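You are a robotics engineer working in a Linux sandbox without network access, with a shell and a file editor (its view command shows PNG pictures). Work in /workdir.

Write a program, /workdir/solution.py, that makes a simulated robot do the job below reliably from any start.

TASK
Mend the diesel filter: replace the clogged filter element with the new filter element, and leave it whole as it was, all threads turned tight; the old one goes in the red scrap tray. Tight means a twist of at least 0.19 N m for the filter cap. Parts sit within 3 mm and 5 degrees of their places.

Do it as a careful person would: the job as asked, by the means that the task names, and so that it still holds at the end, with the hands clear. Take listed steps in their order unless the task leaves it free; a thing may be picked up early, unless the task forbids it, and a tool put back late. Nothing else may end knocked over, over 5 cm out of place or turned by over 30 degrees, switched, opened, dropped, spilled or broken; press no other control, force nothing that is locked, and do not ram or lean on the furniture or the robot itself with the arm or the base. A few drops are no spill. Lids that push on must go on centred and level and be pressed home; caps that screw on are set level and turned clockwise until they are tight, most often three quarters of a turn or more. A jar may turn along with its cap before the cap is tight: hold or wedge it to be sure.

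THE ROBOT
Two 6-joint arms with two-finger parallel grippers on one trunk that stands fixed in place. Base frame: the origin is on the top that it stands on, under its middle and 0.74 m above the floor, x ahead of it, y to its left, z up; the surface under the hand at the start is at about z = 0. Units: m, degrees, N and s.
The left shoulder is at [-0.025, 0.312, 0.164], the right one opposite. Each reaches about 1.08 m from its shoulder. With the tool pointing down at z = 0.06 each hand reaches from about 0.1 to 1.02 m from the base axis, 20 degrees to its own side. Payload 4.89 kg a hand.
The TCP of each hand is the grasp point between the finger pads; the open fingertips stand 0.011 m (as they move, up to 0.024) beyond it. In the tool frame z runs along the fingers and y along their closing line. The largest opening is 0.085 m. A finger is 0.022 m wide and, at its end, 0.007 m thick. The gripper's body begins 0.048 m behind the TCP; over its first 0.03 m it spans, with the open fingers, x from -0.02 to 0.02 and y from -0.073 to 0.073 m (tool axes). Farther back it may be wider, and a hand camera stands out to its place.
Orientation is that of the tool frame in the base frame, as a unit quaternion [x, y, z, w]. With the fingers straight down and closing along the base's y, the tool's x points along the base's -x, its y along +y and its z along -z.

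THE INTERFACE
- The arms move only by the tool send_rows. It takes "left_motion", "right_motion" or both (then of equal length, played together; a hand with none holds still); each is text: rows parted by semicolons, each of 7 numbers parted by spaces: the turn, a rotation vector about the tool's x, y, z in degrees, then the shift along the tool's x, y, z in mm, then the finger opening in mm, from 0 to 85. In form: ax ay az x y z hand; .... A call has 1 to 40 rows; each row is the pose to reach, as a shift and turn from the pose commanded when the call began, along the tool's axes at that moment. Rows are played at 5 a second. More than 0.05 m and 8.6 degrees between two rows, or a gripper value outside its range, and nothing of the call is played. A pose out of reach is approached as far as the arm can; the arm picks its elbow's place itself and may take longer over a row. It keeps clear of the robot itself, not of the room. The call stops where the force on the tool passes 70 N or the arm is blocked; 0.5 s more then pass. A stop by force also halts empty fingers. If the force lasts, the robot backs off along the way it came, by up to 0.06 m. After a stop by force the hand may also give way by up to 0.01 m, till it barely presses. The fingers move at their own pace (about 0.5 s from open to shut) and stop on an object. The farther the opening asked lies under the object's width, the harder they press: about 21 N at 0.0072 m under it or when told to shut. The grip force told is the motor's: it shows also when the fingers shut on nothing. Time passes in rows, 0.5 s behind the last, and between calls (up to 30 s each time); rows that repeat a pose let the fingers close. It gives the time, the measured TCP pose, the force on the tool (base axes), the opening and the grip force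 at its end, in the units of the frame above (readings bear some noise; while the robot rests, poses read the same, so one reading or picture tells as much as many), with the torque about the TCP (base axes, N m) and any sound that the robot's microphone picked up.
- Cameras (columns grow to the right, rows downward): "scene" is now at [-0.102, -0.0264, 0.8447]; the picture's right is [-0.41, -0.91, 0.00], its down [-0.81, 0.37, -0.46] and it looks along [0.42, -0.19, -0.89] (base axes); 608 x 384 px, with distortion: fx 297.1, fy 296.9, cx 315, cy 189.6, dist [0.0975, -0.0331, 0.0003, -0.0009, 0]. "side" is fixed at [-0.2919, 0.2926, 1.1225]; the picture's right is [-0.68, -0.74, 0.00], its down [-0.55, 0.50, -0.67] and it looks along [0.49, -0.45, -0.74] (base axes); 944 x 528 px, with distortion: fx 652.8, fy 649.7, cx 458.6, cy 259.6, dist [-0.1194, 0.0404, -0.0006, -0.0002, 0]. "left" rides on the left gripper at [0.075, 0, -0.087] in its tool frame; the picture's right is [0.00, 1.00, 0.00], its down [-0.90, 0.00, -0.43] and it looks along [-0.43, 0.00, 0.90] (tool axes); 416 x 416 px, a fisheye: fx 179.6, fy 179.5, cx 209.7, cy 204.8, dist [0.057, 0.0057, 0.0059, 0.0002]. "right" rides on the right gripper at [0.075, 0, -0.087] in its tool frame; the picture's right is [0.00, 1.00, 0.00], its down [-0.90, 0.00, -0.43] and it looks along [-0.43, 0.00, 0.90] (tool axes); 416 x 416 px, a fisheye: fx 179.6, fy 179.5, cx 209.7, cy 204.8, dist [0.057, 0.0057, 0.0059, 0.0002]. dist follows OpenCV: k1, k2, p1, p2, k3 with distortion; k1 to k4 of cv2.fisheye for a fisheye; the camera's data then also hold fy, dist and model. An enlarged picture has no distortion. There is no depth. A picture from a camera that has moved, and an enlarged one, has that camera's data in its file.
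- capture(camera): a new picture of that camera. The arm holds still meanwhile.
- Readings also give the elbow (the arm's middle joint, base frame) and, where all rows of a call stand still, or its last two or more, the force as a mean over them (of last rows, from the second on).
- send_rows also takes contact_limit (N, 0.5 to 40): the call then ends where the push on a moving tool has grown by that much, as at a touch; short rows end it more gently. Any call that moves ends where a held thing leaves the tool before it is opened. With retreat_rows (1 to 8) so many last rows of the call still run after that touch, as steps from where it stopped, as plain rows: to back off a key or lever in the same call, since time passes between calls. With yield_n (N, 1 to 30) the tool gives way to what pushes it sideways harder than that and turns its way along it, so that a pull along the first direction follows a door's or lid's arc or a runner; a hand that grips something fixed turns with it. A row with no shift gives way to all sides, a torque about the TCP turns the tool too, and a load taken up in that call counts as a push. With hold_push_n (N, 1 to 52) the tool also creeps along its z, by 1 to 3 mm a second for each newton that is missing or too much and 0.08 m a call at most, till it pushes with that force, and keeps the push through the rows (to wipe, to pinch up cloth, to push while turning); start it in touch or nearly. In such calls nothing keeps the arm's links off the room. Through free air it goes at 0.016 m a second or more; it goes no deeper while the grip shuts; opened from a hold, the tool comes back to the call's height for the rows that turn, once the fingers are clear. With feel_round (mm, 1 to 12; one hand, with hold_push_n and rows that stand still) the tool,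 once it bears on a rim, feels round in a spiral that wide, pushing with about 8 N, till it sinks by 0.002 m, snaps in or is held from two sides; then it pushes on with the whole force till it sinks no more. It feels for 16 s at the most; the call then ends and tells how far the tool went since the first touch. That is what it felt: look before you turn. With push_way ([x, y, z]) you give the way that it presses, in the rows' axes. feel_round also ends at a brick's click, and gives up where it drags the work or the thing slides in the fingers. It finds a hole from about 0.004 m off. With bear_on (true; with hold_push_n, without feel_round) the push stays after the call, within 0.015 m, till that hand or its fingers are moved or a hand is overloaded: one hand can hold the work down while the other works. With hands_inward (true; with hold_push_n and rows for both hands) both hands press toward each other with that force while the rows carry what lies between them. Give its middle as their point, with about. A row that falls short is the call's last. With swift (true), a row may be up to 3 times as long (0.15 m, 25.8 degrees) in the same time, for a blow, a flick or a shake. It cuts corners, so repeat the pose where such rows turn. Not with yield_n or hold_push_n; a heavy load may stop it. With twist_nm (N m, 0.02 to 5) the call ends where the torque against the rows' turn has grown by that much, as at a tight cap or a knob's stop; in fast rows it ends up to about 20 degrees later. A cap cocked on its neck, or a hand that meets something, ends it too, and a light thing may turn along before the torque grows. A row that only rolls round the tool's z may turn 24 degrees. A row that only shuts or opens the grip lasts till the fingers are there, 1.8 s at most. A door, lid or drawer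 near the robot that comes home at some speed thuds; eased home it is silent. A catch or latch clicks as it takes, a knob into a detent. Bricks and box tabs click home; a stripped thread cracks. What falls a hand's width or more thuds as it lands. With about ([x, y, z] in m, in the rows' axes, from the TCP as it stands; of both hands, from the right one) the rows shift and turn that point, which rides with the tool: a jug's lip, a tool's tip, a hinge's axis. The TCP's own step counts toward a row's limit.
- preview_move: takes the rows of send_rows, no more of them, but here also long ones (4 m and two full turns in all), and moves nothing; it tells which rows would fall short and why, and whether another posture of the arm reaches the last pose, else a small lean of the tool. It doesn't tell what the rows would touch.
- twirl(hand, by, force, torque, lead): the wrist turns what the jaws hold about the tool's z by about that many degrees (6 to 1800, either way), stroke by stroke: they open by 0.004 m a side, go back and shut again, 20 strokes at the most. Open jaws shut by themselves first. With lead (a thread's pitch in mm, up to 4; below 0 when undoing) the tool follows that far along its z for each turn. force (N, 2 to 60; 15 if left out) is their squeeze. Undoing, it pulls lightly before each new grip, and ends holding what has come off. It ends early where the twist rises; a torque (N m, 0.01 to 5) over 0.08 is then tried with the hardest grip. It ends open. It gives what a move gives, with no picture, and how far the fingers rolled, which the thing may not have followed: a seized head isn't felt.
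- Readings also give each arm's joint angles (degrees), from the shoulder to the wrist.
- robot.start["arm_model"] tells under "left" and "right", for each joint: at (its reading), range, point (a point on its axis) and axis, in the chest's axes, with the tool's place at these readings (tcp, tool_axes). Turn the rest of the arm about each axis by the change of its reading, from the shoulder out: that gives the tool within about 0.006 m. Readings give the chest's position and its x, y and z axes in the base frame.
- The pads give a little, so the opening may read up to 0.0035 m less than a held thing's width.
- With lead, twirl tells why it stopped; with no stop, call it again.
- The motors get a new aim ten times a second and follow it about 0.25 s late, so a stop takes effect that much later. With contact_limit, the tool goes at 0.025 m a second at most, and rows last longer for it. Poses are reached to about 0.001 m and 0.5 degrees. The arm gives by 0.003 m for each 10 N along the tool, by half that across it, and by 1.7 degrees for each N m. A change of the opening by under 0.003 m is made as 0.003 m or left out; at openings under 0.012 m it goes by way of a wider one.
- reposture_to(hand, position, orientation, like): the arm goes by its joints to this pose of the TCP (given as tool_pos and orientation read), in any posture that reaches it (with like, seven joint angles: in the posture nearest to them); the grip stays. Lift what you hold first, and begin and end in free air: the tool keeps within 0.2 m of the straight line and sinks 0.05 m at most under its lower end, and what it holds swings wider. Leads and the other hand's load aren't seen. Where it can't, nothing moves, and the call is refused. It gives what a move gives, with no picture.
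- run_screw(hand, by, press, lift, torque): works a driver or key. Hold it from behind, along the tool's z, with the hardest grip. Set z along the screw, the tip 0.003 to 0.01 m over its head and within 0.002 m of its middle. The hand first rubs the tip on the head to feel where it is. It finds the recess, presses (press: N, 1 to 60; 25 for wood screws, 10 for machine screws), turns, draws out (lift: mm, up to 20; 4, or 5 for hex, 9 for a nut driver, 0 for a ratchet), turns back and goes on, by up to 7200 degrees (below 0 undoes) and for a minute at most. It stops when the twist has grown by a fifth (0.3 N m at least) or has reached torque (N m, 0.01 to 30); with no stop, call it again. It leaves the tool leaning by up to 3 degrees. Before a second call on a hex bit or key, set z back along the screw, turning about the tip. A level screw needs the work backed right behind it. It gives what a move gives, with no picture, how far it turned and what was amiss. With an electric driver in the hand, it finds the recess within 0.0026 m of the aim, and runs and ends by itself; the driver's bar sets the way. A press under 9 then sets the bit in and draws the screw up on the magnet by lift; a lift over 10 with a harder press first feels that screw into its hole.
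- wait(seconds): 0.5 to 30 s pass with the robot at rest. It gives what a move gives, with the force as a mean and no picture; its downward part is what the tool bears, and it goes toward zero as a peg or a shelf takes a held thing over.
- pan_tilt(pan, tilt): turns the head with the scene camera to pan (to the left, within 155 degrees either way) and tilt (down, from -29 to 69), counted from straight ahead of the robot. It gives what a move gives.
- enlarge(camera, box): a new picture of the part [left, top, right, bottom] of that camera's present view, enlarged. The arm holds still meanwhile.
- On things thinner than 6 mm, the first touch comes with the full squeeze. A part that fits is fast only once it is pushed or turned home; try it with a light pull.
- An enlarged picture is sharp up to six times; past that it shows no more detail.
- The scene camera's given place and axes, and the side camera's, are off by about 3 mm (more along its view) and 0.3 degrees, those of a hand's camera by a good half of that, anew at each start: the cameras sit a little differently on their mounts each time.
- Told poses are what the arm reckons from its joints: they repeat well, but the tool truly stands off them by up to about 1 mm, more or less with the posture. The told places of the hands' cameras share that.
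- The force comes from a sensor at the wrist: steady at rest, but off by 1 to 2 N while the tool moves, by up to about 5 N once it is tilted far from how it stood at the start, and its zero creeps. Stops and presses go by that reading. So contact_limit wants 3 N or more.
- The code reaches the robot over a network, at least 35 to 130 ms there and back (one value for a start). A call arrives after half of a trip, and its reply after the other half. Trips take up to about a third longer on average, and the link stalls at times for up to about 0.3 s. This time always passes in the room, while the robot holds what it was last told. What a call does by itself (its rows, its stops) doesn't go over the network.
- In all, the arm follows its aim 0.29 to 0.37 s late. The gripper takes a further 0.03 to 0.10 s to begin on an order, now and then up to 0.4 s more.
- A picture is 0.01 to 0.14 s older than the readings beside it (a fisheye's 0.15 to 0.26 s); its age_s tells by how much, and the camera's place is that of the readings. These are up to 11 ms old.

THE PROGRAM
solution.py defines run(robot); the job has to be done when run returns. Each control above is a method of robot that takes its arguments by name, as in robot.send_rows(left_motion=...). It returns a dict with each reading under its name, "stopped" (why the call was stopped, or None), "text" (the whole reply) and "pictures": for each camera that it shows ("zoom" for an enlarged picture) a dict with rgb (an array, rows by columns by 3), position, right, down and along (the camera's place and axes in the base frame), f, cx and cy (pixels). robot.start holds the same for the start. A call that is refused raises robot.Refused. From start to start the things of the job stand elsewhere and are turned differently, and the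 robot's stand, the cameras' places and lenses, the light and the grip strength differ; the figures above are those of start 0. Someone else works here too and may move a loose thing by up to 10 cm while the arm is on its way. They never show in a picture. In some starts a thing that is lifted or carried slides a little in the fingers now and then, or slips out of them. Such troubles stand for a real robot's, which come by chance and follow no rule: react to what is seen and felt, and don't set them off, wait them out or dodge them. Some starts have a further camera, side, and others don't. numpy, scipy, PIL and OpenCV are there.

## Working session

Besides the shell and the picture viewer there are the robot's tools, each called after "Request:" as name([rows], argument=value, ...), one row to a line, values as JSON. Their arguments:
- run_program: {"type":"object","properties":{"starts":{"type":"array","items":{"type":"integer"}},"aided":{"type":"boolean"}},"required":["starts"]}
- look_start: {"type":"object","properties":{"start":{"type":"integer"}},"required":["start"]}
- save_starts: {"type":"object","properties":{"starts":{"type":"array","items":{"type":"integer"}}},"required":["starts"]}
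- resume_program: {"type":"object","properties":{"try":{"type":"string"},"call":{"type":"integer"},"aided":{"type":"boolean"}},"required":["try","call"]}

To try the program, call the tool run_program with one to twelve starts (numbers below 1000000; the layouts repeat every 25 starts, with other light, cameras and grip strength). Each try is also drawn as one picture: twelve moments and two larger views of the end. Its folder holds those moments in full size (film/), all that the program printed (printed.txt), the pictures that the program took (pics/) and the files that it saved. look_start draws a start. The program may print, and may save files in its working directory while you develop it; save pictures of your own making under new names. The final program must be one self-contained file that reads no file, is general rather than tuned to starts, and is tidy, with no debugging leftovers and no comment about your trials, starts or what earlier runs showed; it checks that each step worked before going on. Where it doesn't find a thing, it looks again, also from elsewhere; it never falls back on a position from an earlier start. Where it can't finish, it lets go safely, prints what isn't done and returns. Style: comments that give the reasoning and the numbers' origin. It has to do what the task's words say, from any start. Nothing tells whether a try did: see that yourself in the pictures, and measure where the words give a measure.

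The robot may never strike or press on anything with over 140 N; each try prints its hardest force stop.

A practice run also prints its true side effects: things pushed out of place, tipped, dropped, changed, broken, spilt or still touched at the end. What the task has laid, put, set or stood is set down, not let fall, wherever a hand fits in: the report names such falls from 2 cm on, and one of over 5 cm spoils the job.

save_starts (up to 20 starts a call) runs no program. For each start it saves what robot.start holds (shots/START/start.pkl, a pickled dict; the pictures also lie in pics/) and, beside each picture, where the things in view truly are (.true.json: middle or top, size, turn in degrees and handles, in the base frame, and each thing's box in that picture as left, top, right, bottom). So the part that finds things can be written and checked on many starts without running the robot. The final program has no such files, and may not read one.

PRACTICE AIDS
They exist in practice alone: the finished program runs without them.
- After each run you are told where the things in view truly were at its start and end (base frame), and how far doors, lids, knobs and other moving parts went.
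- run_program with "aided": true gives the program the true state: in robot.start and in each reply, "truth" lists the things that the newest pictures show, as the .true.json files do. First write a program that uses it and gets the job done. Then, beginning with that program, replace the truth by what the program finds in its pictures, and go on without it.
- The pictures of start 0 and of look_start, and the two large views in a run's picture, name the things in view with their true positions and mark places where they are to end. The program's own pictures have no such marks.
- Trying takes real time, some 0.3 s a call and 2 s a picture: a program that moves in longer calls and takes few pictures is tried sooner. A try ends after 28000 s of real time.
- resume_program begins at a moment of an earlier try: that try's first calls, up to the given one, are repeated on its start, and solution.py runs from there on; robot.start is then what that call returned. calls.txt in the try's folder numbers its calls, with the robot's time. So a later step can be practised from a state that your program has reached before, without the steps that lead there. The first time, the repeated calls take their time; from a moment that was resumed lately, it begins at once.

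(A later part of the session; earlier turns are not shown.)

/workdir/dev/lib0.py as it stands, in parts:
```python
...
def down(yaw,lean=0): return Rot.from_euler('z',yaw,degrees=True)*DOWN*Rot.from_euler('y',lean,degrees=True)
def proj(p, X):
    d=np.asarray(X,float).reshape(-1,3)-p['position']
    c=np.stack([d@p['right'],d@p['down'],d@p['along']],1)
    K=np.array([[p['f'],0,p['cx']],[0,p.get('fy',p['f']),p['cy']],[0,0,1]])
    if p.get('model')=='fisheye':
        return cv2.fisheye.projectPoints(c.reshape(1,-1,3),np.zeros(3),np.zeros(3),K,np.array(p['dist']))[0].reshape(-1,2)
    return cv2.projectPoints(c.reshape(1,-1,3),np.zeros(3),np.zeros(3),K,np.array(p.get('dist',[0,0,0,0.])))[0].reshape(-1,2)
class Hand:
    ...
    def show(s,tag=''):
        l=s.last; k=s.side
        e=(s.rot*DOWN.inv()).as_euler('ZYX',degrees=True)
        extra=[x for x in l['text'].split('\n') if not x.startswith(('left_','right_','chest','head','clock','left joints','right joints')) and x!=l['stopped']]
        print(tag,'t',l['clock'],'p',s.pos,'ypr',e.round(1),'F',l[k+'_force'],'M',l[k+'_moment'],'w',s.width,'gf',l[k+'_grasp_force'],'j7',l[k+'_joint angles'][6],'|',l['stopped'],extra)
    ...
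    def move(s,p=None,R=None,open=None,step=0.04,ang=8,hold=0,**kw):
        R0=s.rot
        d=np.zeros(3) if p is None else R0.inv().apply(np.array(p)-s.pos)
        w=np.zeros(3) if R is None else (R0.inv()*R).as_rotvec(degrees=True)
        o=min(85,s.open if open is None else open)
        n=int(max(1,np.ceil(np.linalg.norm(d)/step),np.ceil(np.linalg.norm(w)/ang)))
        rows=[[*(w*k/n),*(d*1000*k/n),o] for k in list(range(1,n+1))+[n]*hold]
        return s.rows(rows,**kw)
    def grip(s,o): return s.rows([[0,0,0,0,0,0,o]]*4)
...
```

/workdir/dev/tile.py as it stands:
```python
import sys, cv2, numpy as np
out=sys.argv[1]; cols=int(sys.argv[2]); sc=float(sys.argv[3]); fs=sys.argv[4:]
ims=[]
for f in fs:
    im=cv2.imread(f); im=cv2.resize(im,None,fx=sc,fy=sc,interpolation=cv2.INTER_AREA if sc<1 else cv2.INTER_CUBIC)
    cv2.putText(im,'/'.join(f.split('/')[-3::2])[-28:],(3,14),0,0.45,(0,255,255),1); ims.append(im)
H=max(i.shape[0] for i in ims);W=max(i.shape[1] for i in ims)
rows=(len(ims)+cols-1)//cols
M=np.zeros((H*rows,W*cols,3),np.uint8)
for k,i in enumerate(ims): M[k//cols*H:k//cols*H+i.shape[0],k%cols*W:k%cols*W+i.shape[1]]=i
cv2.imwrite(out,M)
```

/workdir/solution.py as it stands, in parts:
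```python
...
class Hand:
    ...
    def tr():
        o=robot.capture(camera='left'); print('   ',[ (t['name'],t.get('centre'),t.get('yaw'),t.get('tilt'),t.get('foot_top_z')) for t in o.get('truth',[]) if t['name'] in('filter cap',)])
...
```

Request:
resume_program(try="007_start1", call=274, aided=true)

```text
start 1: the program ran to its end; ended at 379 s after 35 calls; force stops 0; side effects: df cap is still touched; picture: runs/008_start1/film.png
truly, at the start (base frame, m): new filter element middle [0.249, 0.074, 0.043], turned -17.0 degrees; filter cap middle [0.31, -0.08, 0.111], turned -90.0 degrees; red scrap tray top [0.424, -0.291, 0.004], turned -100.0 degrees; leaflet middle [0.617, -0.003, 0.133], turned -88.0 degrees; scrap tray middle [0.424, -0.291, 0.013], turned -100.0 degrees; sealed diesel additive bottle middle [0.7, -0.58, 0.11], turned -70.0 degrees; silicone can middle [0.88, -0.45, 0.108], turned 69.0 degrees
truly, at the end (base frame, m): new filter element middle [0.31, -0.08, 0.073], turned -17.0 degrees; filter cap middle [0.31, -0.08, 0.111], turned 40.0 degrees; clogged filter element middle [0.424, -0.29, 0.047], turned -90.0 degrees; red scrap tray top [0.424, -0.291, 0.004], turned -100.0 degrees; scrap tray middle [0.424, -0.291, 0.013], turned -100.0 degrees; leaflet middle [0.617, -0.003, 0.133], turned -88.0 degrees
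58 0.0616 18.2
55 0.0616 23.6
50 0.0616 38.2
40 0.0616 38.1
20 0.0616 38.2
0 0.0616 38.5
4 1.04 0.6 37.1 None []
8 1.54 1.0 38.2 None []
12 1.03 1.0 38.7 None []
16 0.89 1.0 38.9 None []
20 0.69 1.2 38.5 None []
24 0.96 0.9 38.4 None []
    [('filter cap', [0.31, -0.08, 0.111], 40.0, 0, [0.077, 0.144])]
28 1.24 1.0 37.1 None []
32 1.43 0.4 39.1 None []
36 1.04 0.9 39.1 None []
40 1.01 0.9 38.8 None []
44 0.77 0.5 37.5 None []
48 0.66 1.1 36.1 None []
    [('filter cap', [0.31, -0.08, 0.111], 40.0, 0, [0.077, 0.144])]
52 1.49 0.8 37.2 None []
56 1.42 1.5 39.1 None []
60 1.19 0.6 38.8 None []
64 1.0 0.9 38.7 None []
68 0.66 0.7 39.0 None []
72 0.87 3.5 37.1 None []
    [('filter cap', [0.31, -0.08, 0.111], 40.0, 0, [0.077, 0.144])]
76 1.48 3.3 36.2 None []
80 1.2 2.9 38.0 None []
84 1.13 0.4 39.2 None []
88 1.08 0.8 39.2 None []
92 0.8 1.1 38.0 None []
96 1.33 0.5 37.7 None []
    [('filter cap', [0.31, -0.08, 0.111], 40.0, 0, [0.077, 0.144])]
100 1.55 1.0 38.6 None []
['stopped', 'text', 'clock', 'left_tool_pos', 'left_orientation', 'left_force', 'left_mean force', 'left_moment', 'left_gripper_width', 'left_grasp_force', 'left_joint angles', 'left_elbow', 'right_tool_pos', 'right_orientation', 'right_force', 'right_mean force', 'right_moment', 'right_gripper_width', 'right_grasp_force', 'right_joint angles', 'right_elbow', "left joints allow a turn about the tool's z of", 'chest position', 'chest axes', 'head pan, tilt', 'truth', 'pictures']
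```

```bash
cd /workdir; ls runs/007_start1/pics | head; python3 dev/tile.py view/a.png 5 0.85 $(for s in $(seq 0 19); do echo shots/$s/pics/000_left.png; done)
```

```text
251_left.json
251_left.png
253_left.json
253_left.png
255_left.json
255_left.png
257_left.json
257_left.png
259_left.json
259_left.png
```

View /workdir/view/a.png

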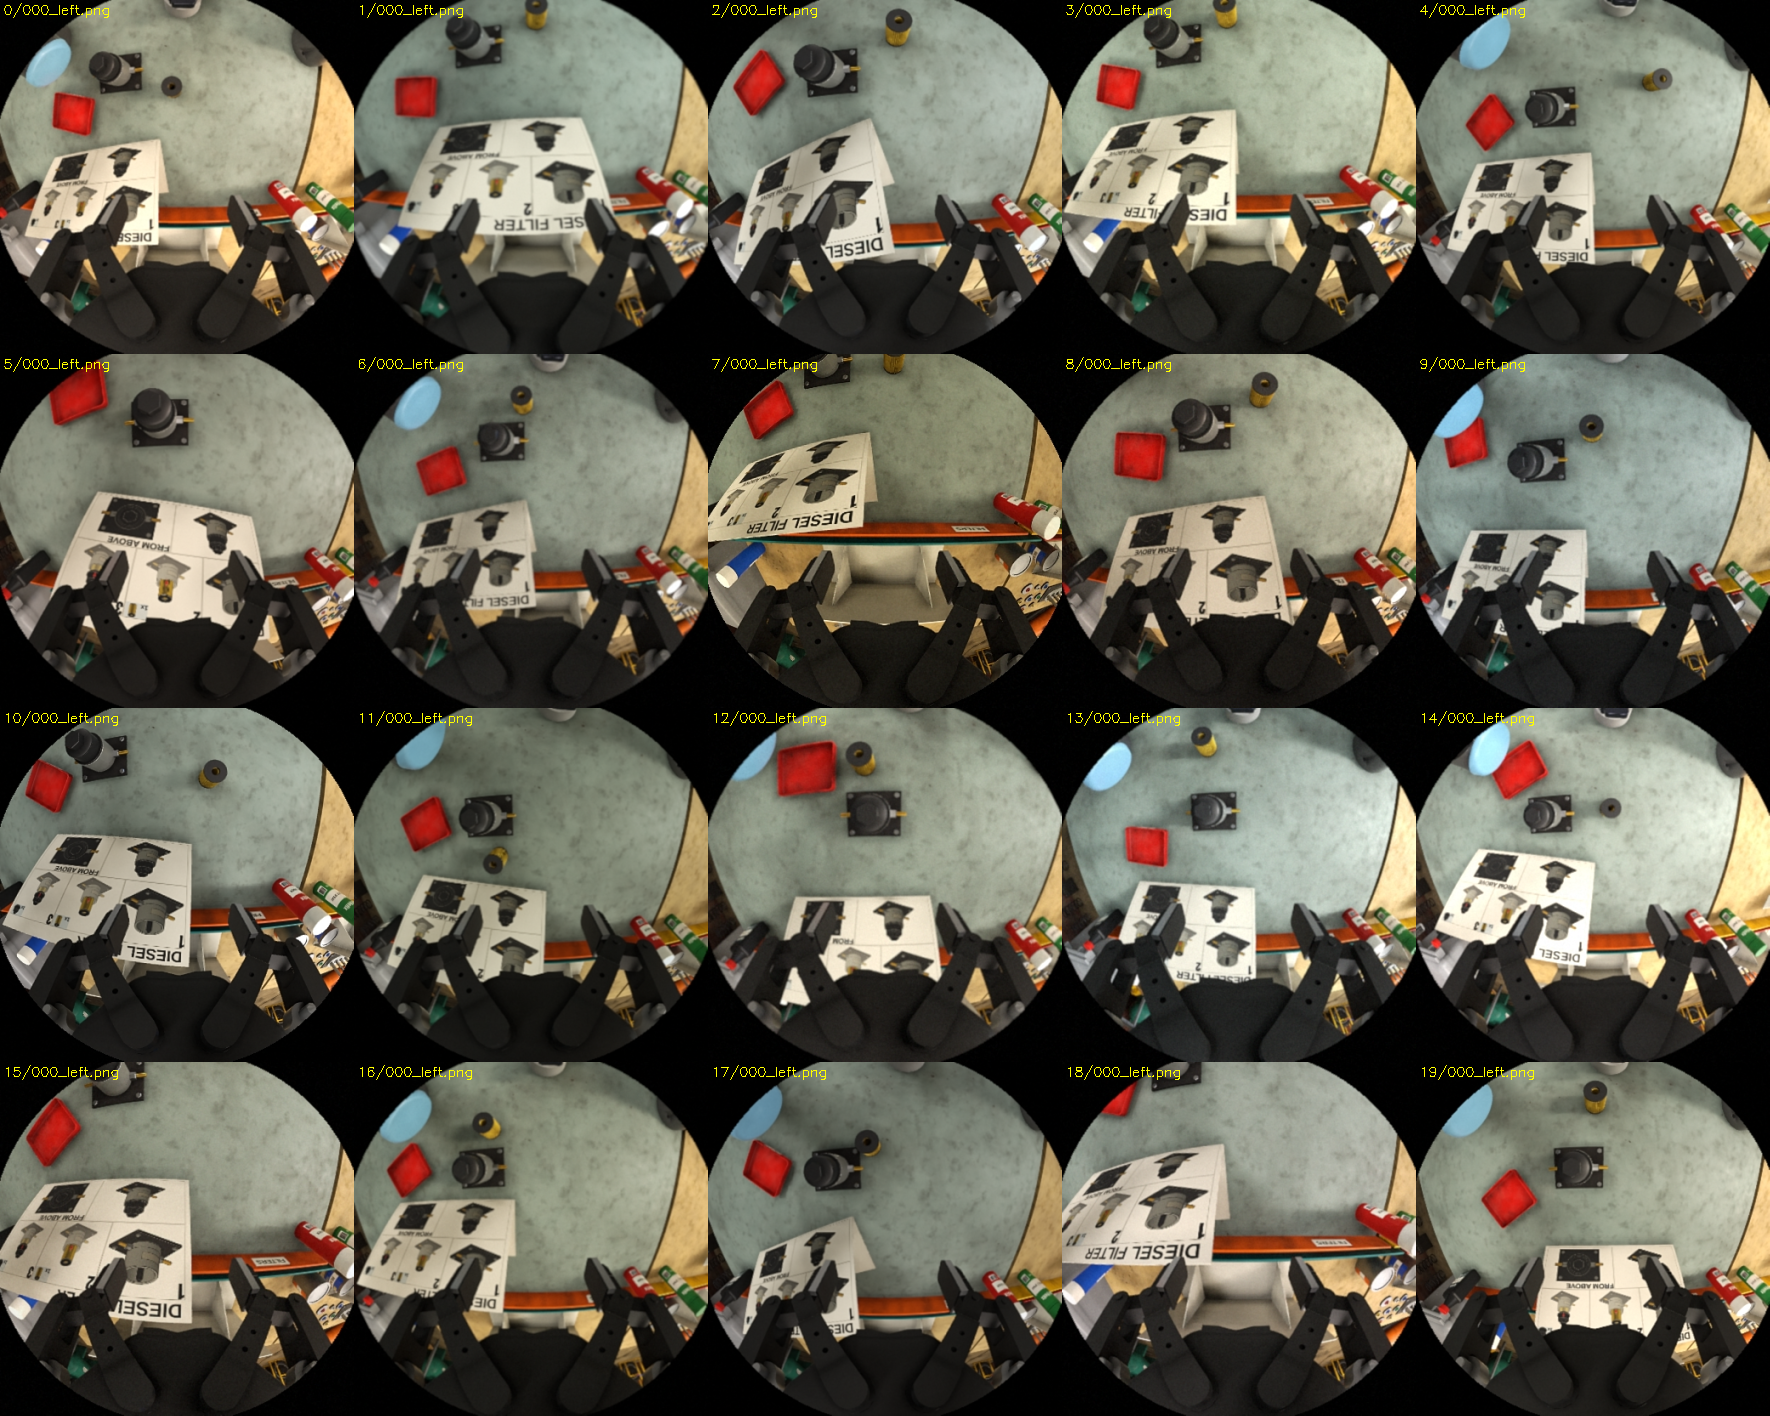

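```bash
cd /workdir; cat > dev/e6.py <<'E'
DATA=[]
def run(robot):
    try: job(robot)
    finally: pickle.dump(DATA,open('data.pkl','wb'))
def job(robot):
    L=Hand(robot,'left'); R=Hand(robot,'right'); T={}
    def at(p,z): return np.array([p[0],p[1],z])
    def snap(tag,X=None,r=0.07,held=None):
        if X is None: o=robot.capture(camera='left'); p=o['pictures']['left']
        else:
            p=dict(robot.start['pictures']['left']); R0=Rot.from_quat(robot.start['left_orientation']); p0=np.array(robot.start['left_tool_pos'])
            Xs=p0+R0.apply(L.rot.inv().apply(np.array(X)-L.pos))
            u=proj(p,Xs)[0]; Rr=r*p['f']/np.linalg.norm(Xs-p['position'])
            o=robot.enlarge(camera='left',box=[int(u[0]-Rr),int(u[1]-Rr),int(u[0]+Rr),int(u[1]+Rr)]); p=o['pictures']['zoom']
        for t in o['truth']:
            if t['name']=='leaflet' and t['centre'][0]>0.8: continue
            T[t['name']]=t
        DATA.append(dict(tag=tag,pic=p,truth=o['truth'],pos=L.pos,quat=L.rot.as_quat(),width=L.width))
        if held:
            t=T[held]; rel=L.rot.inv().apply(np.array(t['centre'])-L.pos)
            print('  ',tag,'t',L.last['clock'],'rel',(rel*1000).round(1),'tilt',t['tilt'],'c',t['centre'],'w',L.width,'gf',L.last['left_grasp_force'],L.last['stopped'] or '',[x for x in L.last['text'].split('\n') if 'sound' in x or 'heard' in x] or '')
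    C=lambda n:np.array(T[n]['centre'])
    CAP,OLD,NEW='filter cap','clogged filter element','new filter element'
    R.move(at(R.pos,0.4)); L.move(at(L.pos,0.4))
    v=R.pos[:2]-[0.06,-0.42]; a0=np.degrees(np.arctan2(v[1],v[0])); r0=np.hypot(*v); n=int((a0+140)/5)+1
    rows=[]
    for k in range(1,n+1):
        a=a0+(-140-a0)*k/n; r=r0+(0.48-r0)*k/n
        d=R.rot.inv().apply(np.array([0.06+r*np.cos(np.radians(a)),-0.42+r*np.sin(np.radians(a)),0.4])-R.pos)
        rows.append([0,0,a0-a,*(d*1000),85])
    R.rows(rows); R.show('park')
    for p in ([0.36,0.05,0.38],[0.25,-0.22,0.36]):
        L.move(p,down(0)); snap('survey')
    c=C(CAP); tr=C('scrap tray'); e=C(NEW)
    j1=lambda p: -(np.degrees(np.arctan2(p[1]-0.42,p[0]-0.06))+np.degrees(np.arcsin(0.134/np.hypot(p[0]-0.06,p[1]-0.42))))
    y0=-j1(c)
    L.move(at(c,0.2),down(0)); snap('closed',at(c,0.08),0.09)
    L.move(at(c,0.2),down(-90),ang=8); L.move(at(c,0.2),down(-180)); snap('closed',at(c,0.08),0.09)
    L.move(at(c,0.165),down(y0-150)); L.move(at(c,0.118),down(y0-150),step=0.005,contact_limit=6)
    for st in range(6):
        L.grip(45)
        L.rows([[0,0,-20*j,0,0,-2.5*20*j/360,45] for j in range(1,16)]); L.show('undo')
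        z=L.pos[2]
        L.rows([[0,0,0,0,0,-j,45] for j in (1,2,3,4,5,6)],contact_limit=6)
        if L.pos[2]-z>0.004: break
        L.grip(75); L.rows([[0,0,20*k,0,0,0,75] for k in range(1,16)]); L.move(at(c,L.pos[2]),down(y0-150))
    def carry(name,ways):
        snap('held '+name,L.pos+[0,0,-0.025],0.06,name)
        for p,Rr,kw in ways:
            L.move(p,Rr,**kw); snap('held '+name,L.pos+[0,0,-0.025],0.06,name)
            if L.width<L.open/1000+0.004:
                print('LOST',name,L.last['text']); L.grip(85); L.move(at(L.pos,0.3),down(0)); snap('lost',None,held=name); return False
        return True
    def approach(name,z,yaw):
        p=None
        for k in range(8):
            q=C(name)
            if p is not None and np.linalg.norm(p-q)<0.0015: return q
            p=q; L.move(at(p,z),down(yaw),open=85,hold=3); snap('wide '+name); 
            if np.linalg.norm(p-C(name))>0.002: print('MOVED',name,p,C(name),L.last['clock'])
    spots=[np.array([x,y]) for x in (0.22,0.3,0.36) for y in (0.05,0.12,0.2,0.26)]
    k=min((s for s in spots if np.linalg.norm(s-e[:2])>0.16 and np.linalg.norm(s-c[:2])>0.19),key=lambda s:np.linalg.norm(s-c[:2]))
    if not carry(CAP,[(at(c,0.175),None,dict(step=0.01)),(at(k,0.175),down(0),{}),(at(k,0.055),down(0),dict(step=0.02)),(at(k,0.03),down(0),dict(step=0.002,contact_limit=4))]): return
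    L.grip(85); L.move(at(k,0.115)); snap('table cap',at(k,0.035),0.06); L.move(at(k,0.18))
    L.move(at(c,0.17),down(0),open=72); snap('open old',at(c,0.085),0.07)
    L.move(at(C(OLD),0.111),down(0),step=0.005,contact_limit=6); L.grip(35)
    t=tr[:2]+0.02*(np.array([0.06,0.42])-tr[:2])/np.linalg.norm(np.array([0.06,0.42])-tr[:2])
    if not carry(OLD,[(at(c,0.185),None,dict(step=0.01)),(at(t,0.185),down(-90),{}),(at(t,0.125),down(-90),dict(step=0.02))]): return
    snap('tray held'); print('tray moved',C('scrap tray')-tr)
    if not carry(OLD,[(at(t,0.07),down(-90),dict(step=0.004,contact_limit=4))]): return
    L.grip(72); L.move(at(t,0.18)); snap('old in tray')
    L.move(at(c,0.17),down(0)); snap('open empty',at(c,0.085),0.07)
    snap('wide '+NEW)
    e=C(NEW)
    d=e[:2]-c[:2]; yaw=(np.degrees(np.arctan2(d[1],d[0]))+90)%180-90
    if np.hypot(*e[:2])<0.2: yaw=np.degrees(np.arctan2(e[1],e[0]))-180; yaw=max(yaw,-200)
    L.move(at(e,0.17),down(yaw/2)); e=approach(NEW,0.135,yaw); snap('table new',at(e,0.045),0.06)
    L.move(at(e,0.081),down(yaw),step=0.005,contact_limit=6); L.show('at new'); snap('around new',L.pos+[0,0,-0.025],0.06); L.grip(35)
    if not carry(NEW,[(at(e,0.185),None,dict(step=0.02)),(at(c,0.185),down(yaw/2),{}),(at(c,0.178),down(0),{}),(at(c,0.1),down(0),dict(step=0.004,contact_limit=6))]): return
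    L.show('in'); L.grip(72); L.move(at(c,0.17)); snap('open new',at(c,0.085),0.07)
    L.move(at(k,0.17),down(0)); k=approach(CAP,0.115,0); snap('table cap',at(k,0.035),0.06)
    L.move(at(k,0.041),down(0),step=0.005,contact_limit=6); L.show('at cap'); snap('around cap',L.pos+[0,0,-0.025],0.06); L.grip(45)
    if not carry(CAP,[(at(k,0.175),None,dict(step=0.02)),(at(c,0.175),down(y0+150),{}),(at(c,0.168),down(y0+150),{}),(at(c,0.11),down(y0+150),dict(step=0.004,contact_limit=6))]): return
    L.show('on')
    for st in range(6):
        L.rows([[0,0,15*i,0,0,2.5*15*i/360,45] for i in range(1,21)],twist_nm=0.15,**({'hold_push_n':5} if st==0 else {})); L.show('do')
        if L.last['stopped']: break
        L.grip(75); L.rows([[0,0,-20*k,0,0,0,75] for k in range(1,16)]); L.move(at(c,L.pos[2]),down(y0+150)); L.grip(45)
    ms=[]
    for j in range(20):
        L.rows([[0,0,2,0,0,0,45]]*2); ms.append(L.last['left_moment'][2])
        if ms[-1]>0.55: break
    print(ms); L.show('tight')
    L.grip(80); L.move(at(c,0.2)); snap('closed',at(c,0.08),0.09); print('DONE',T[CAP])
E
cat dev/lib0.py dev/e6.py > solution.py
```

```text
(no output)
```

Request:
run_program(starts=[0,5,9,16], aided=true)

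```text
start 0: the program ran to its end; ended at 207 s after 134 calls; force stops 0; side effects: none; picture: runs/009_start0/film.png
truly, at the start (base frame, m): new filter element middle [0.268, -0.026, 0.043], turned 129.0 degrees; filter cap middle [0.21, -0.18, 0.111], turned -90.0 degrees; red scrap tray top [0.311, -0.354, 0.004], turned -108.0 degrees; sealed diesel additive bottle middle [0.6, -0.68, 0.11], turned -70.0 degrees; leaflet middle [0.534, -0.264, 0.133], turned -83.0 degrees; silicone can middle [0.78, -0.55, 0.108], turned 69.0 degrees; scrap tray middle [0.311, -0.354, 0.013], turned -108.0 degrees
truly, at the end (base frame, m): new filter element middle [0.211, -0.18, 0.073], turned 59.0 degrees; filter cap middle [0.21, -0.18, 0.111], turned 30.0 degrees; clogged filter element middle [0.305, -0.334, 0.047], turned -180.0 degrees; red scrap tray top [0.311, -0.354, 0.004], turned -108.0 degrees; scrap tray middle [0.311, -0.354, 0.013], turned -108.0 degrees; leaflet middle [0.534, -0.264, 0.133], turned -83.0 degrees
se now lies on the row's line, as far along as the tool got 
in t 128.2 p [ 0.2107 -0.1803  0.1112] ypr [ 0.1 -0.1 -0.1] F [0.6, 0.1, 0.8] M [-0.1, 0.08, 0.01] w 0.0492 gf 20.6 j7 63.5 | stopped in row 20 (left hand): the force on the tool changed by as much as was asked; the commanded pose now lies on the row's line, as far along as the tool got []
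MOVED filter cap [0.361 0.12  0.034] [0.41  0.096 0.034] 135.4
at cap t 141.0 p [0.4098 0.0959 0.0416] ypr [-0.2  0.3 -0. ] F [0.7, 0.0, -0.1] M [-0.01, 0.08, 0.0] w 0.0851 gf 0.0 j7 26.2 | None []
   held filter cap t 142.7 rel [-0.2  0.1  7.7] tilt 0 c [0.41, 0.096, 0.034] w 0.0612 gf 20.5  
   held filter cap t 144.9 rel [-0.  -0.2  8. ] tilt 0 c [0.409, 0.096, 0.167] w 0.0612 gf 20.6  
   held filter cap t 147.9 rel [0.6 0.3 8. ] tilt 0 c [0.21, -0.181, 0.166] w 0.0612 gf 21.4  
   held filter cap t 148.9 rel [0.6 0.4 8.7] tilt 0 c [0.21, -0.181, 0.159] w 0.0612 gf 21.8  
   held filter cap t 152.1 rel [ 0.2 -0.3  8.7] tilt 0 c [0.21, -0.18, 0.118] w 0.0612 gf 20.8 stopped in row 13 (left hand): the force on the tool changed by as much as was asked; the commanded pose now lies on the row's line, as far along as the tool got 
on t 152.1 p [ 0.2097 -0.1798  0.1267] ypr [86.6 -0.1 -0.1] F [0.2, -0.4, 1.2] M [0.03, 0.01, 0.0] w 0.0612 gf 20.8 j7 150.1 | stopped in row 13 (left hand): the force on the tool changed by as much as was asked; the commanded pose now lies on the row's line, as far along as the tool got []
do t 156.9 p [ 0.2096 -0.1798  0.1244] ypr [146.4  -0.1  -0.1] F [0.5, 1.3, 4.3] M [-0.04, 0.13, 0.03] w 0.0612 gf 21.3 j7 -150.1 | None []
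do t 170.1 p [ 0.2101 -0.1801  0.1202] ypr [146.4   0.1   0.2] F [0.1, -0.1, -0.6] M [-0.01, -0.01, 0.04] w 0.0616 gf 20.8 j7 -150.2 | None []
do t 183.0 p [ 0.21   -0.18    0.1184] ypr [146.5   0.1   0.2] F [-0.2, 0.5, -0.2] M [-0.25, 0.09, 0.07] w 0.0619 gf 20.8 j7 -150.1 | None []
do t 194.2 p [ 0.2099 -0.1797  0.117 ] ypr [-85.7  -0.2  -0. ] F [0.5, 0.6, -0.4] M [-0.01, -0.08, -0.21] w 0.0616 gf 21.3 j7 -22.3 | stopped in row 14 (left hand): the torque grew by the amount asked; the commanded pose is now the measured one []
[0.23, 0.24, 0.28, 0.3, 0.34, 0.36, 0.32, 0.35, 0.73]
tight t 204.3 p [ 0.21   -0.1797  0.117 ] ypr [-98.7  -0.2   0. ] F [0.6, 0.3, -0.2] M [-0.06, 0.17, 0.73] w 0.0616 gf 20.8 j7 -35.3 | None []
DONE {'name': 'filter cap', 'centre': [0.21, -0.18, 0.111], 'size': [0.074, 0.074, 0.067], 'yaw': 30.0, 'tilt': 0, 'foot_top_z': [0.077, 0.144]}

start 5: the program ran to its end; ended at 222 s after 131 calls; force stops 0; side effects: none; picture: runs/009_start5/film.png
truly, at the start (base frame, m): new filter element middle [0.089, -0.033, 0.043], turned -173.0 degrees; filter cap middle [0.31, -0.08, 0.111], turned -90.0 degrees; red scrap tray top [0.209, -0.284, 0.004], turned -82.0 degrees; leaflet middle [0.598, -0.06, 0.133], turned -100.0 degrees; sealed diesel additive bottle middle [0.7, -0.58, 0.11], turned -70.0 degrees; scrap tray middle [0.209, -0.284, 0.013], turned -82.0 degrees
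truly, at the end (base frame, m): new filter element middle [0.31, -0.08, 0.073], turned 27.0 degrees; filter cap middle [0.31, -0.08, 0.111], turned 29.0 degrees; clogged filter element middle [0.205, -0.264, 0.047], turned -180.0 degrees; red scrap tray top [0.209, -0.284, 0.004], turned -82.0 degrees; scrap tray middle [0.209, -0.284, 0.013], turned -82.0 degrees; leaflet middle [0.598, -0.06, 0.133], turned -100.0 degrees
 tool changed by as much as was asked; the commanded pose now lies on the row's line, as far along as the tool got 
in t 141.1 p [ 0.3106 -0.0803  0.111 ] ypr [ 0.1 -0.1 -0.2] F [0.5, 0.2, 1.8] M [-0.05, 0.02, 0.01] w 0.0496 gf 31.4 j7 49.6 | stopped in row 20 (left hand): the force on the tool changed by as much as was asked; the commanded pose now lies on the row's line, as far along as the tool got []
at cap t 152.1 p [0.2978 0.1209 0.0409] ypr [ 0.2 -0.2 -0. ] F [-0.1, -0.1, 1.1] M [0.04, -0.02, 0.02] w 0.0851 gf 0.0 j7 31.2 | None []
   held filter cap t 154.0 rel [-0.2  0.2  7.2] tilt 0 c [0.298, 0.121, 0.034] w 0.0619 gf 32.2  
   held filter cap t 156.2 rel [-0.3  0.2  7.6] tilt 0 c [0.299, 0.121, 0.167] w 0.0619 gf 31.5  
   held filter cap t 159.8 rel [-1.8  0.1  7.4] tilt 0 c [0.309, -0.078, 0.168] w 0.0619 gf 31.3  
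   held filter cap t 160.8 rel [-1.7  0.3  7.9] tilt 0 c [0.309, -0.078, 0.16] w 0.0619 gf 31.8  
   held filter cap t 164.2 rel [-0.8  0.7  8.2] tilt 0 c [0.31, -0.08, 0.118] w 0.0619 gf 31.9 stopped in row 13 (left hand): the force on the tool changed by as much as was asked; the commanded pose now lies on the row's line, as far along as the tool got 
on t 164.2 p [ 0.3108 -0.0806  0.1262] ypr [100.7   0.2   0.1] F [0.2, 0.4, 2.2] M [-0.07, 0.02, 0.01] w 0.0619 gf 31.9 j7 150.2 | stopped in row 13 (left hand): the force on the tool changed by as much as was asked; the commanded pose now lies on the row's line, as far along as the tool got []
do t 170.3 p [ 0.3108 -0.0803  0.1243] ypr [160.3   0.2   0.2] F [2.3, -2.9, 3.1] M [-0.14, -0.12, 0.07] w 0.0619 gf 32.1 j7 -150.2 | None []
do t 184.2 p [ 0.3104 -0.0803  0.1209] ypr [160.3   0.1   0.3] F [2.4, -3.8, 0.1] M [0.02, -0.11, 0.05] w 0.0608 gf 31.7 j7 -150.2 | None []
do t 197.8 p [ 0.3104 -0.0803  0.1189] ypr [160.7   0.3   0.2] F [0.1, 0.3, 0.3] M [-0.15, -0.13, 0.04] w 0.0616 gf 31.9 j7 -149.9 | None []
do t 209.5 p [ 0.3108 -0.0809  0.118 ] ypr [-67.7  -0.5  -0.1] F [1.5, -0.2, 0.6] M [0.03, 0.04, -0.24] w 0.0619 gf 31.9 j7 -18.3 | stopped in row 14 (left hand): the torque grew by the amount asked; the commanded pose is now the measured one []
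[0.28, 0.33, 0.33, 0.36, 0.37, 0.37, 0.36, 1.12]
tight t 219.0 p [ 0.3107 -0.0811  0.1179] ypr [-80.8  -0.4  -0.1] F [-0.3, -1.0, 0.4] M [-0.06, 0.03, 1.12] w 0.0619 gf 31.7 j7 -31.3 | None []
DONE {'name': 'filter cap', 'centre': [0.31, -0.08, 0.111], 'size': [0.074, 0.074, 0.067], 'yaw': 29.0, 'tilt': 0, 'foot_top_z': [0.077, 0.144]}

start 9: the program ran to its end; ended at 206 s after 131 calls; force stops 0; side effects: none; picture: runs/009_start9/film.png
truly, at the start (base frame, m): new filter element middle [0.243, -0.046, 0.043], turned 33.0 degrees; filter cap middle [0.31, -0.18, 0.111], turned -90.0 degrees; red scrap tray top [0.225, -0.421, 0.004], turned -86.0 degrees; scrap tray middle [0.225, -0.421, 0.013], turned -86.0 degrees; leaflet middle [0.608, -0.273, 0.133], turned -89.0 degrees; sealed diesel additive bottle middle [0.7, -0.68, 0.11], turned -70.0 degrees
truly, at the end (base frame, m): new filter element middle [0.311, -0.18, 0.073], turned 96.0 degrees; filter cap middle [0.31, -0.18, 0.111], turned 36.0 degrees; clogged filter element middle [0.222, -0.402, 0.047], turned 180.0 degrees; scrap tray middle [0.225, -0.421, 0.013], turned -86.0 degrees; leaflet middle [0.608, -0.273, 0.133], turned -89.0 degrees
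ce on the tool changed by as much as was asked; the commanded pose now lies on the row's line, as far along as the tool got 
in t 128.8 p [ 0.3101 -0.1805  0.1108] ypr [-0.2 -0.2  0. ] F [0.5, -0.3, 1.3] M [-0.06, 0.07, 0.01] w 0.0498 gf 41.9 j7 55.3 | stopped in row 20 (left hand): the force on the tool changed by as much as was asked; the commanded pose now lies on the row's line, as far along as the tool got []
at cap t 139.6 p [0.2991 0.1211 0.0406] ypr [0.3 0.1 0. ] F [0.1, 0.2, -0.2] M [-0.03, 0.01, 0.02] w 0.0851 gf 0.1 j7 31.1 | None []
   held filter cap t 141.6 rel [-0.   0.9  6.9] tilt 0 c [0.299, 0.122, 0.034] w 0.0616 gf 42.1  
   held filter cap t 143.9 rel [-0.2  1.  12.9] tilt 0 c [0.299, 0.122, 0.162] w 0.0616 gf 42.3  
   held filter cap t 147.1 rel [-0.6 -0.4 13.2] tilt 0 c [0.31, -0.179, 0.162] w 0.0616 gf 41.4  
   held filter cap t 148.1 rel [-0.7 -0.1 12.8] tilt 0 c [0.31, -0.179, 0.155] w 0.0616 gf 41.8  
   held filter cap t 151.0 rel [-0.6 -0.2 13.6] tilt 0 c [0.31, -0.18, 0.118] w 0.0616 gf 41.7 stopped in row 12 (left hand): the force on the tool changed by as much as was asked; the commanded pose now lies on the row's line, as far along as the tool got 
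on t 151.0 p [ 0.3099 -0.1806  0.1316] ypr [94.5 -0.   0.2] F [0.5, 0.8, 0.8] M [-0.08, 0.06, -0.01] w 0.0616 gf 41.7 j7 149.9 | stopped in row 12 (left hand): the force on the tool changed by as much as was asked; the commanded pose now lies on the row's line, as far along as the tool got []
do t 155.8 p [ 0.31   -0.1805  0.1295] ypr [154.5   0.    0.1] F [-0.1, 0.4, 2.7] M [-0.01, 0.04, 0.06] w 0.0616 gf 41.5 j7 -150.0 | None []
do t 169.2 p [ 0.3093 -0.1803  0.1259] ypr [154.8  -0.1   0.2] F [-3.9, -2.1, -0.5] M [0.04, 0.01, 0.04] w 0.0616 gf 41.9 j7 -149.7 | None []
do t 182.5 p [ 0.3087 -0.1801  0.1243] ypr [154.3   0.1   0.2] F [-2.3, -1.0, 3.1] M [0.01, -0.01, 0.05] w 0.0619 gf 41.3 j7 -150.1 | None []
do t 194.3 p [ 0.3098 -0.181   0.1233] ypr [-74.2  -0.   -0.4] F [0.6, -0.8, 0.4] M [0.07, 0.0, -0.23] w 0.0616 gf 41.6 j7 -18.8 | stopped in row 14 (left hand): the torque grew by the amount asked; the commanded pose is now the measured one []
[0.26, 0.28, 0.31, 0.35, 0.35, 0.36, 0.35, 0.82]
tight t 203.3 p [ 0.3098 -0.181   0.1232] ypr [-87.6   0.   -0.3] F [0.0, -0.4, 0.1] M [0.01, 0.1, 0.82] w 0.0616 gf 41.9 j7 -32.2 | None []
DONE {'name': 'filter cap', 'centre': [0.31, -0.18, 0.111], 'size': [0.074, 0.074, 0.067], 'yaw': 36.0, 'tilt': 0, 'foot_top_z': [0.077, 0.144]}

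start 16: the program ran to its end; ended at 205 s after 131 calls; force stops 0; side effects: none; picture: runs/009_start16/film.png
truly, at the start (base frame, m): new filter element middle [0.205, -0.148, 0.043], turned 150.0 degrees; filter cap middle [0.31, -0.18, 0.111], turned -90.0 degrees; red scrap tray top [0.286, -0.436, 0.004], turned -64.0 degrees; scrap tray middle [0.286, -0.436, 0.013], turned -64.0 degrees; leaflet middle [0.493, -0.302, 0.133], turned -92.0 degrees; sealed diesel additive bottle middle [0.7, -0.68, 0.11], turned -70.0 degrees
truly, at the end (base frame, m): new filter element middle [0.309, -0.18, 0.073], turned 167.0 degrees; filter cap middle [0.31, -0.18, 0.111], turned 29.0 degrees; clogged filter element middle [0.281, -0.416, 0.047], turned 180.0 degrees; leaflet middle [0.493, -0.302, 0.133], turned -92.0 degrees; scrap tray middle [0.286, -0.436, 0.013], turned -64.0 degrees
he force on the tool changed by as much as was asked; the commanded pose now lies on the row's line, as far along as the tool got 
in t 127.0 p [ 0.3097 -0.1798  0.1111] ypr [0.2 0.  0. ] F [-0.7, -1.2, 1.4] M [0.15, -0.1, 0.02] w 0.0493 gf 34.9 j7 55.7 | stopped in row 20 (left hand): the force on the tool changed by as much as was asked; the commanded pose now lies on the row's line, as far along as the tool got []
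at cap t 137.4 p [0.3006 0.0501 0.0412] ypr [ 0.1 -0.1  0.3] F [0.0, -0.5, 0.4] M [0.07, 0.0, 0.02] w 0.0853 gf 0.0 j7 39.6 | None []
   held filter cap t 139.2 rel [ 0.5 -0.   7.5] tilt 0 c [0.3, 0.05, 0.034] w 0.0619 gf 34.4  
   held filter cap t 141.4 rel [-0.4 -0.4  7.7] tilt 0 c [0.3, 0.05, 0.167] w 0.0619 gf 34.3  
   held filter cap t 144.6 rel [ 0.2 -0.2  8.1] tilt 0 c [0.31, -0.181, 0.167] w 0.0619 gf 35.3  
   held filter cap t 145.6 rel [0.3 0.4 7.8] tilt 0 c [0.309, -0.18, 0.161] w 0.0619 gf 34.7  
   held filter cap t 148.9 rel [-0.1 -0.2  8.3] tilt 0 c [0.31, -0.18, 0.118] w 0.0619 gf 34.7 stopped in row 13 (left hand): the force on the tool changed by as much as was asked; the commanded pose now lies on the row's line, as far along as the tool got 
on t 148.9 p [ 0.3098 -0.1801  0.1263] ypr [94.6  0.3 -0.4] F [0.3, -0.5, 0.4] M [0.05, 0.12, 0.04] w 0.0619 gf 34.7 j7 150.2 | stopped in row 13 (left hand): the force on the tool changed by as much as was asked; the commanded pose now lies on the row's line, as far along as the tool got []
do t 154.2 p [ 0.3099 -0.1799  0.1243] ypr [154.3   0.1  -0.2] F [-3.1, -2.9, 5.8] M [0.49, 0.14, 0.04] w 0.0619 gf 35.0 j7 -150.0 | None []
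do t 168.2 p [ 0.3099 -0.1798  0.121 ] ypr [154.    0.1  -0.1] F [-0.2, -0.4, 3.1] M [0.11, -0.06, 0.07] w 0.0616 gf 34.8 j7 -150.4 | None []
do t 181.7 p [ 0.3097 -0.18    0.1182] ypr [154.2   0.    0. ] F [-0.1, -1.3, 0.9] M [0.23, -0.03, 0.02] w 0.0612 gf 35.1 j7 -150.2 | None []
do t 193.0 p [ 0.3097 -0.1792  0.1171] ypr [-71.9   0.3   0.2] F [-1.3, 0.1, 0.9] M [0.01, -0.09, -0.24] w 0.0619 gf 34.7 j7 -16.3 | stopped in row 13 (left hand): the torque grew by the amount asked; the commanded pose is now the measured one []
[0.27, 0.28, 0.31, 0.33, 0.35, 0.35, 0.34, 0.96]
tight t 201.7 p [ 0.3098 -0.1791  0.117 ] ypr [-85.9   0.2   0.4] F [-1.0, -1.4, -0.1] M [0.14, -0.12, 0.96] w 0.0619 gf 34.8 j7 -30.2 | None []
DONE {'name': 'filter cap', 'centre': [0.31, -0.18, 0.111], 'size': [0.074, 0.074, 0.067], 'yaw': 29.0, 'tilt': 0, 'foot_top_z': [0.077, 0.144]}
```

```bash
cd /workdir; ls runs/009_start0; python3 - <<'E'
s=open('dev/e6.py').read()
s=s.replace("DATA=[]\n","""DATA=[]
import builtins
LOG=open('log.txt','w')
def print(*a): builtins.print(*a,file=LOG,flush=True)
""")
open('dev/e6.py','w').write(s)
E
cat dev/lib0.py dev/e6.py > solution.py
cat > dev/rel.py <<'E'
import sys,re,os
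for d in sys.argv[1:]:
    f=d+'/log.txt' if os.path.exists(d+'/log.txt') else d+'/printed.txt'
    print(d); prev=None; name=None
    for l in open(f):
        m=re.match(r'\s+held (.*?) t ([\d.]+) rel \[(.*?)\] tilt (\S+) c (\[.*?\]) w (\S+) gf (\S+)(.*)',l)
        if m:
            r=[float(x) for x in m[3].split()]
            if name==m[1] and (max(abs(a-b) for a,b in zip(r,prev))>2.2 or m[4]!=pt): print('   ',m[1],m[2],prev,'->',r,'tilt',m[4],m[5],m[6],m[7],m[8][:90])
            name=m[1]; prev=r; pt=m[4]
        elif l.startswith(('MOVED','LOST','   lost')) or 'sound' in l or (l.startswith('tray moved') and '[0. 0. 0.]' not in l): print('   ',l.strip()[:200])
        elif l.startswith('DONE'): print('    DONE',l[-28:].strip())
E
python3 dev/rel.py runs/009*
```

```text
calls.txt
data.pkl
film
film.png
pics
printed.txt
solution.py
runs/009_start0
    filter cap 75.9 [-0.3, 0.3, 7.2] -> [-0.8, 0.6, 7.9] tilt 1 [0.361, 0.12, 0.168] 0.0612 20.7   
    filter cap 78.0 [-0.8, 0.6, 7.9] -> [-1.1, 0.4, 7.5] tilt 0 [0.361, 0.12, 0.048] 0.0612 20.7   
    MOVED filter cap [0.361 0.12  0.034] [0.41  0.096 0.034] 135.4
    DONE oot_top_z': [0.077, 0.144]}
runs/009_start16
    clogged filter element 98.3 [0.9, 0.2, 38.7] -> [1.3, -0.4, 38.3] tilt 1 [0.28, -0.415, 0.146] 0.05 34.2   
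    clogged filter element 99.7 [1.3, -0.4, 38.3] -> [1.0, 0.5, 39.0] tilt 0 [0.281, -0.416, 0.086] 0.05 34.8   
    clogged filter element 103.1 [1.0, 0.5, 39.0] -> [1.2, -0.4, 38.4] tilt 1 [0.281, -0.416, 0.047] 0.05 35.1  stopped in row 13 (left hand): the force on the tool changed by as much as was asked; the
    DONE oot_top_z': [0.077, 0.144]}
runs/009_start5
    filter cap 82.3 [1.4, 0.8, 8.4] -> [1.5, 0.3, 8.6] tilt 0 [0.299, 0.12, 0.047] 0.0619 31.6   
    new filter element 132.8 [-1.0, -0.5, 38.1] -> [0.2, -0.3, 37.8] tilt 1 [0.31, -0.08, 0.146] 0.0496 31.3   
    new filter element 136.4 [0.2, -0.3, 37.8] -> [-0.1, 0.7, 38.4] tilt 0 [0.31, -0.079, 0.14] 0.0496 31.8   
    DONE oot_top_z': [0.077, 0.144]}
runs/009_start9
    filter cap 79.7 [1.5, 0.4, 8.2] -> [1.2, 0.8, 8.0] tilt 1 [0.299, 0.121, 0.047] 0.0616 41.9   
    filter cap 82.1 [1.2, 0.8, 8.0] -> [1.3, 1.0, 8.1] tilt 0 [0.299, 0.121, 0.034] 0.0616 42.4  stopped in row 9 (left hand): the force on the tool changed by as much as was asked; the 
    filter cap 143.9 [-0.0, 0.9, 6.9] -> [-0.2, 1.0, 12.9] tilt 0 [0.299, 0.122, 0.162] 0.0616 42.3   
    DONE oot_top_z': [0.077, 0.144]}
```

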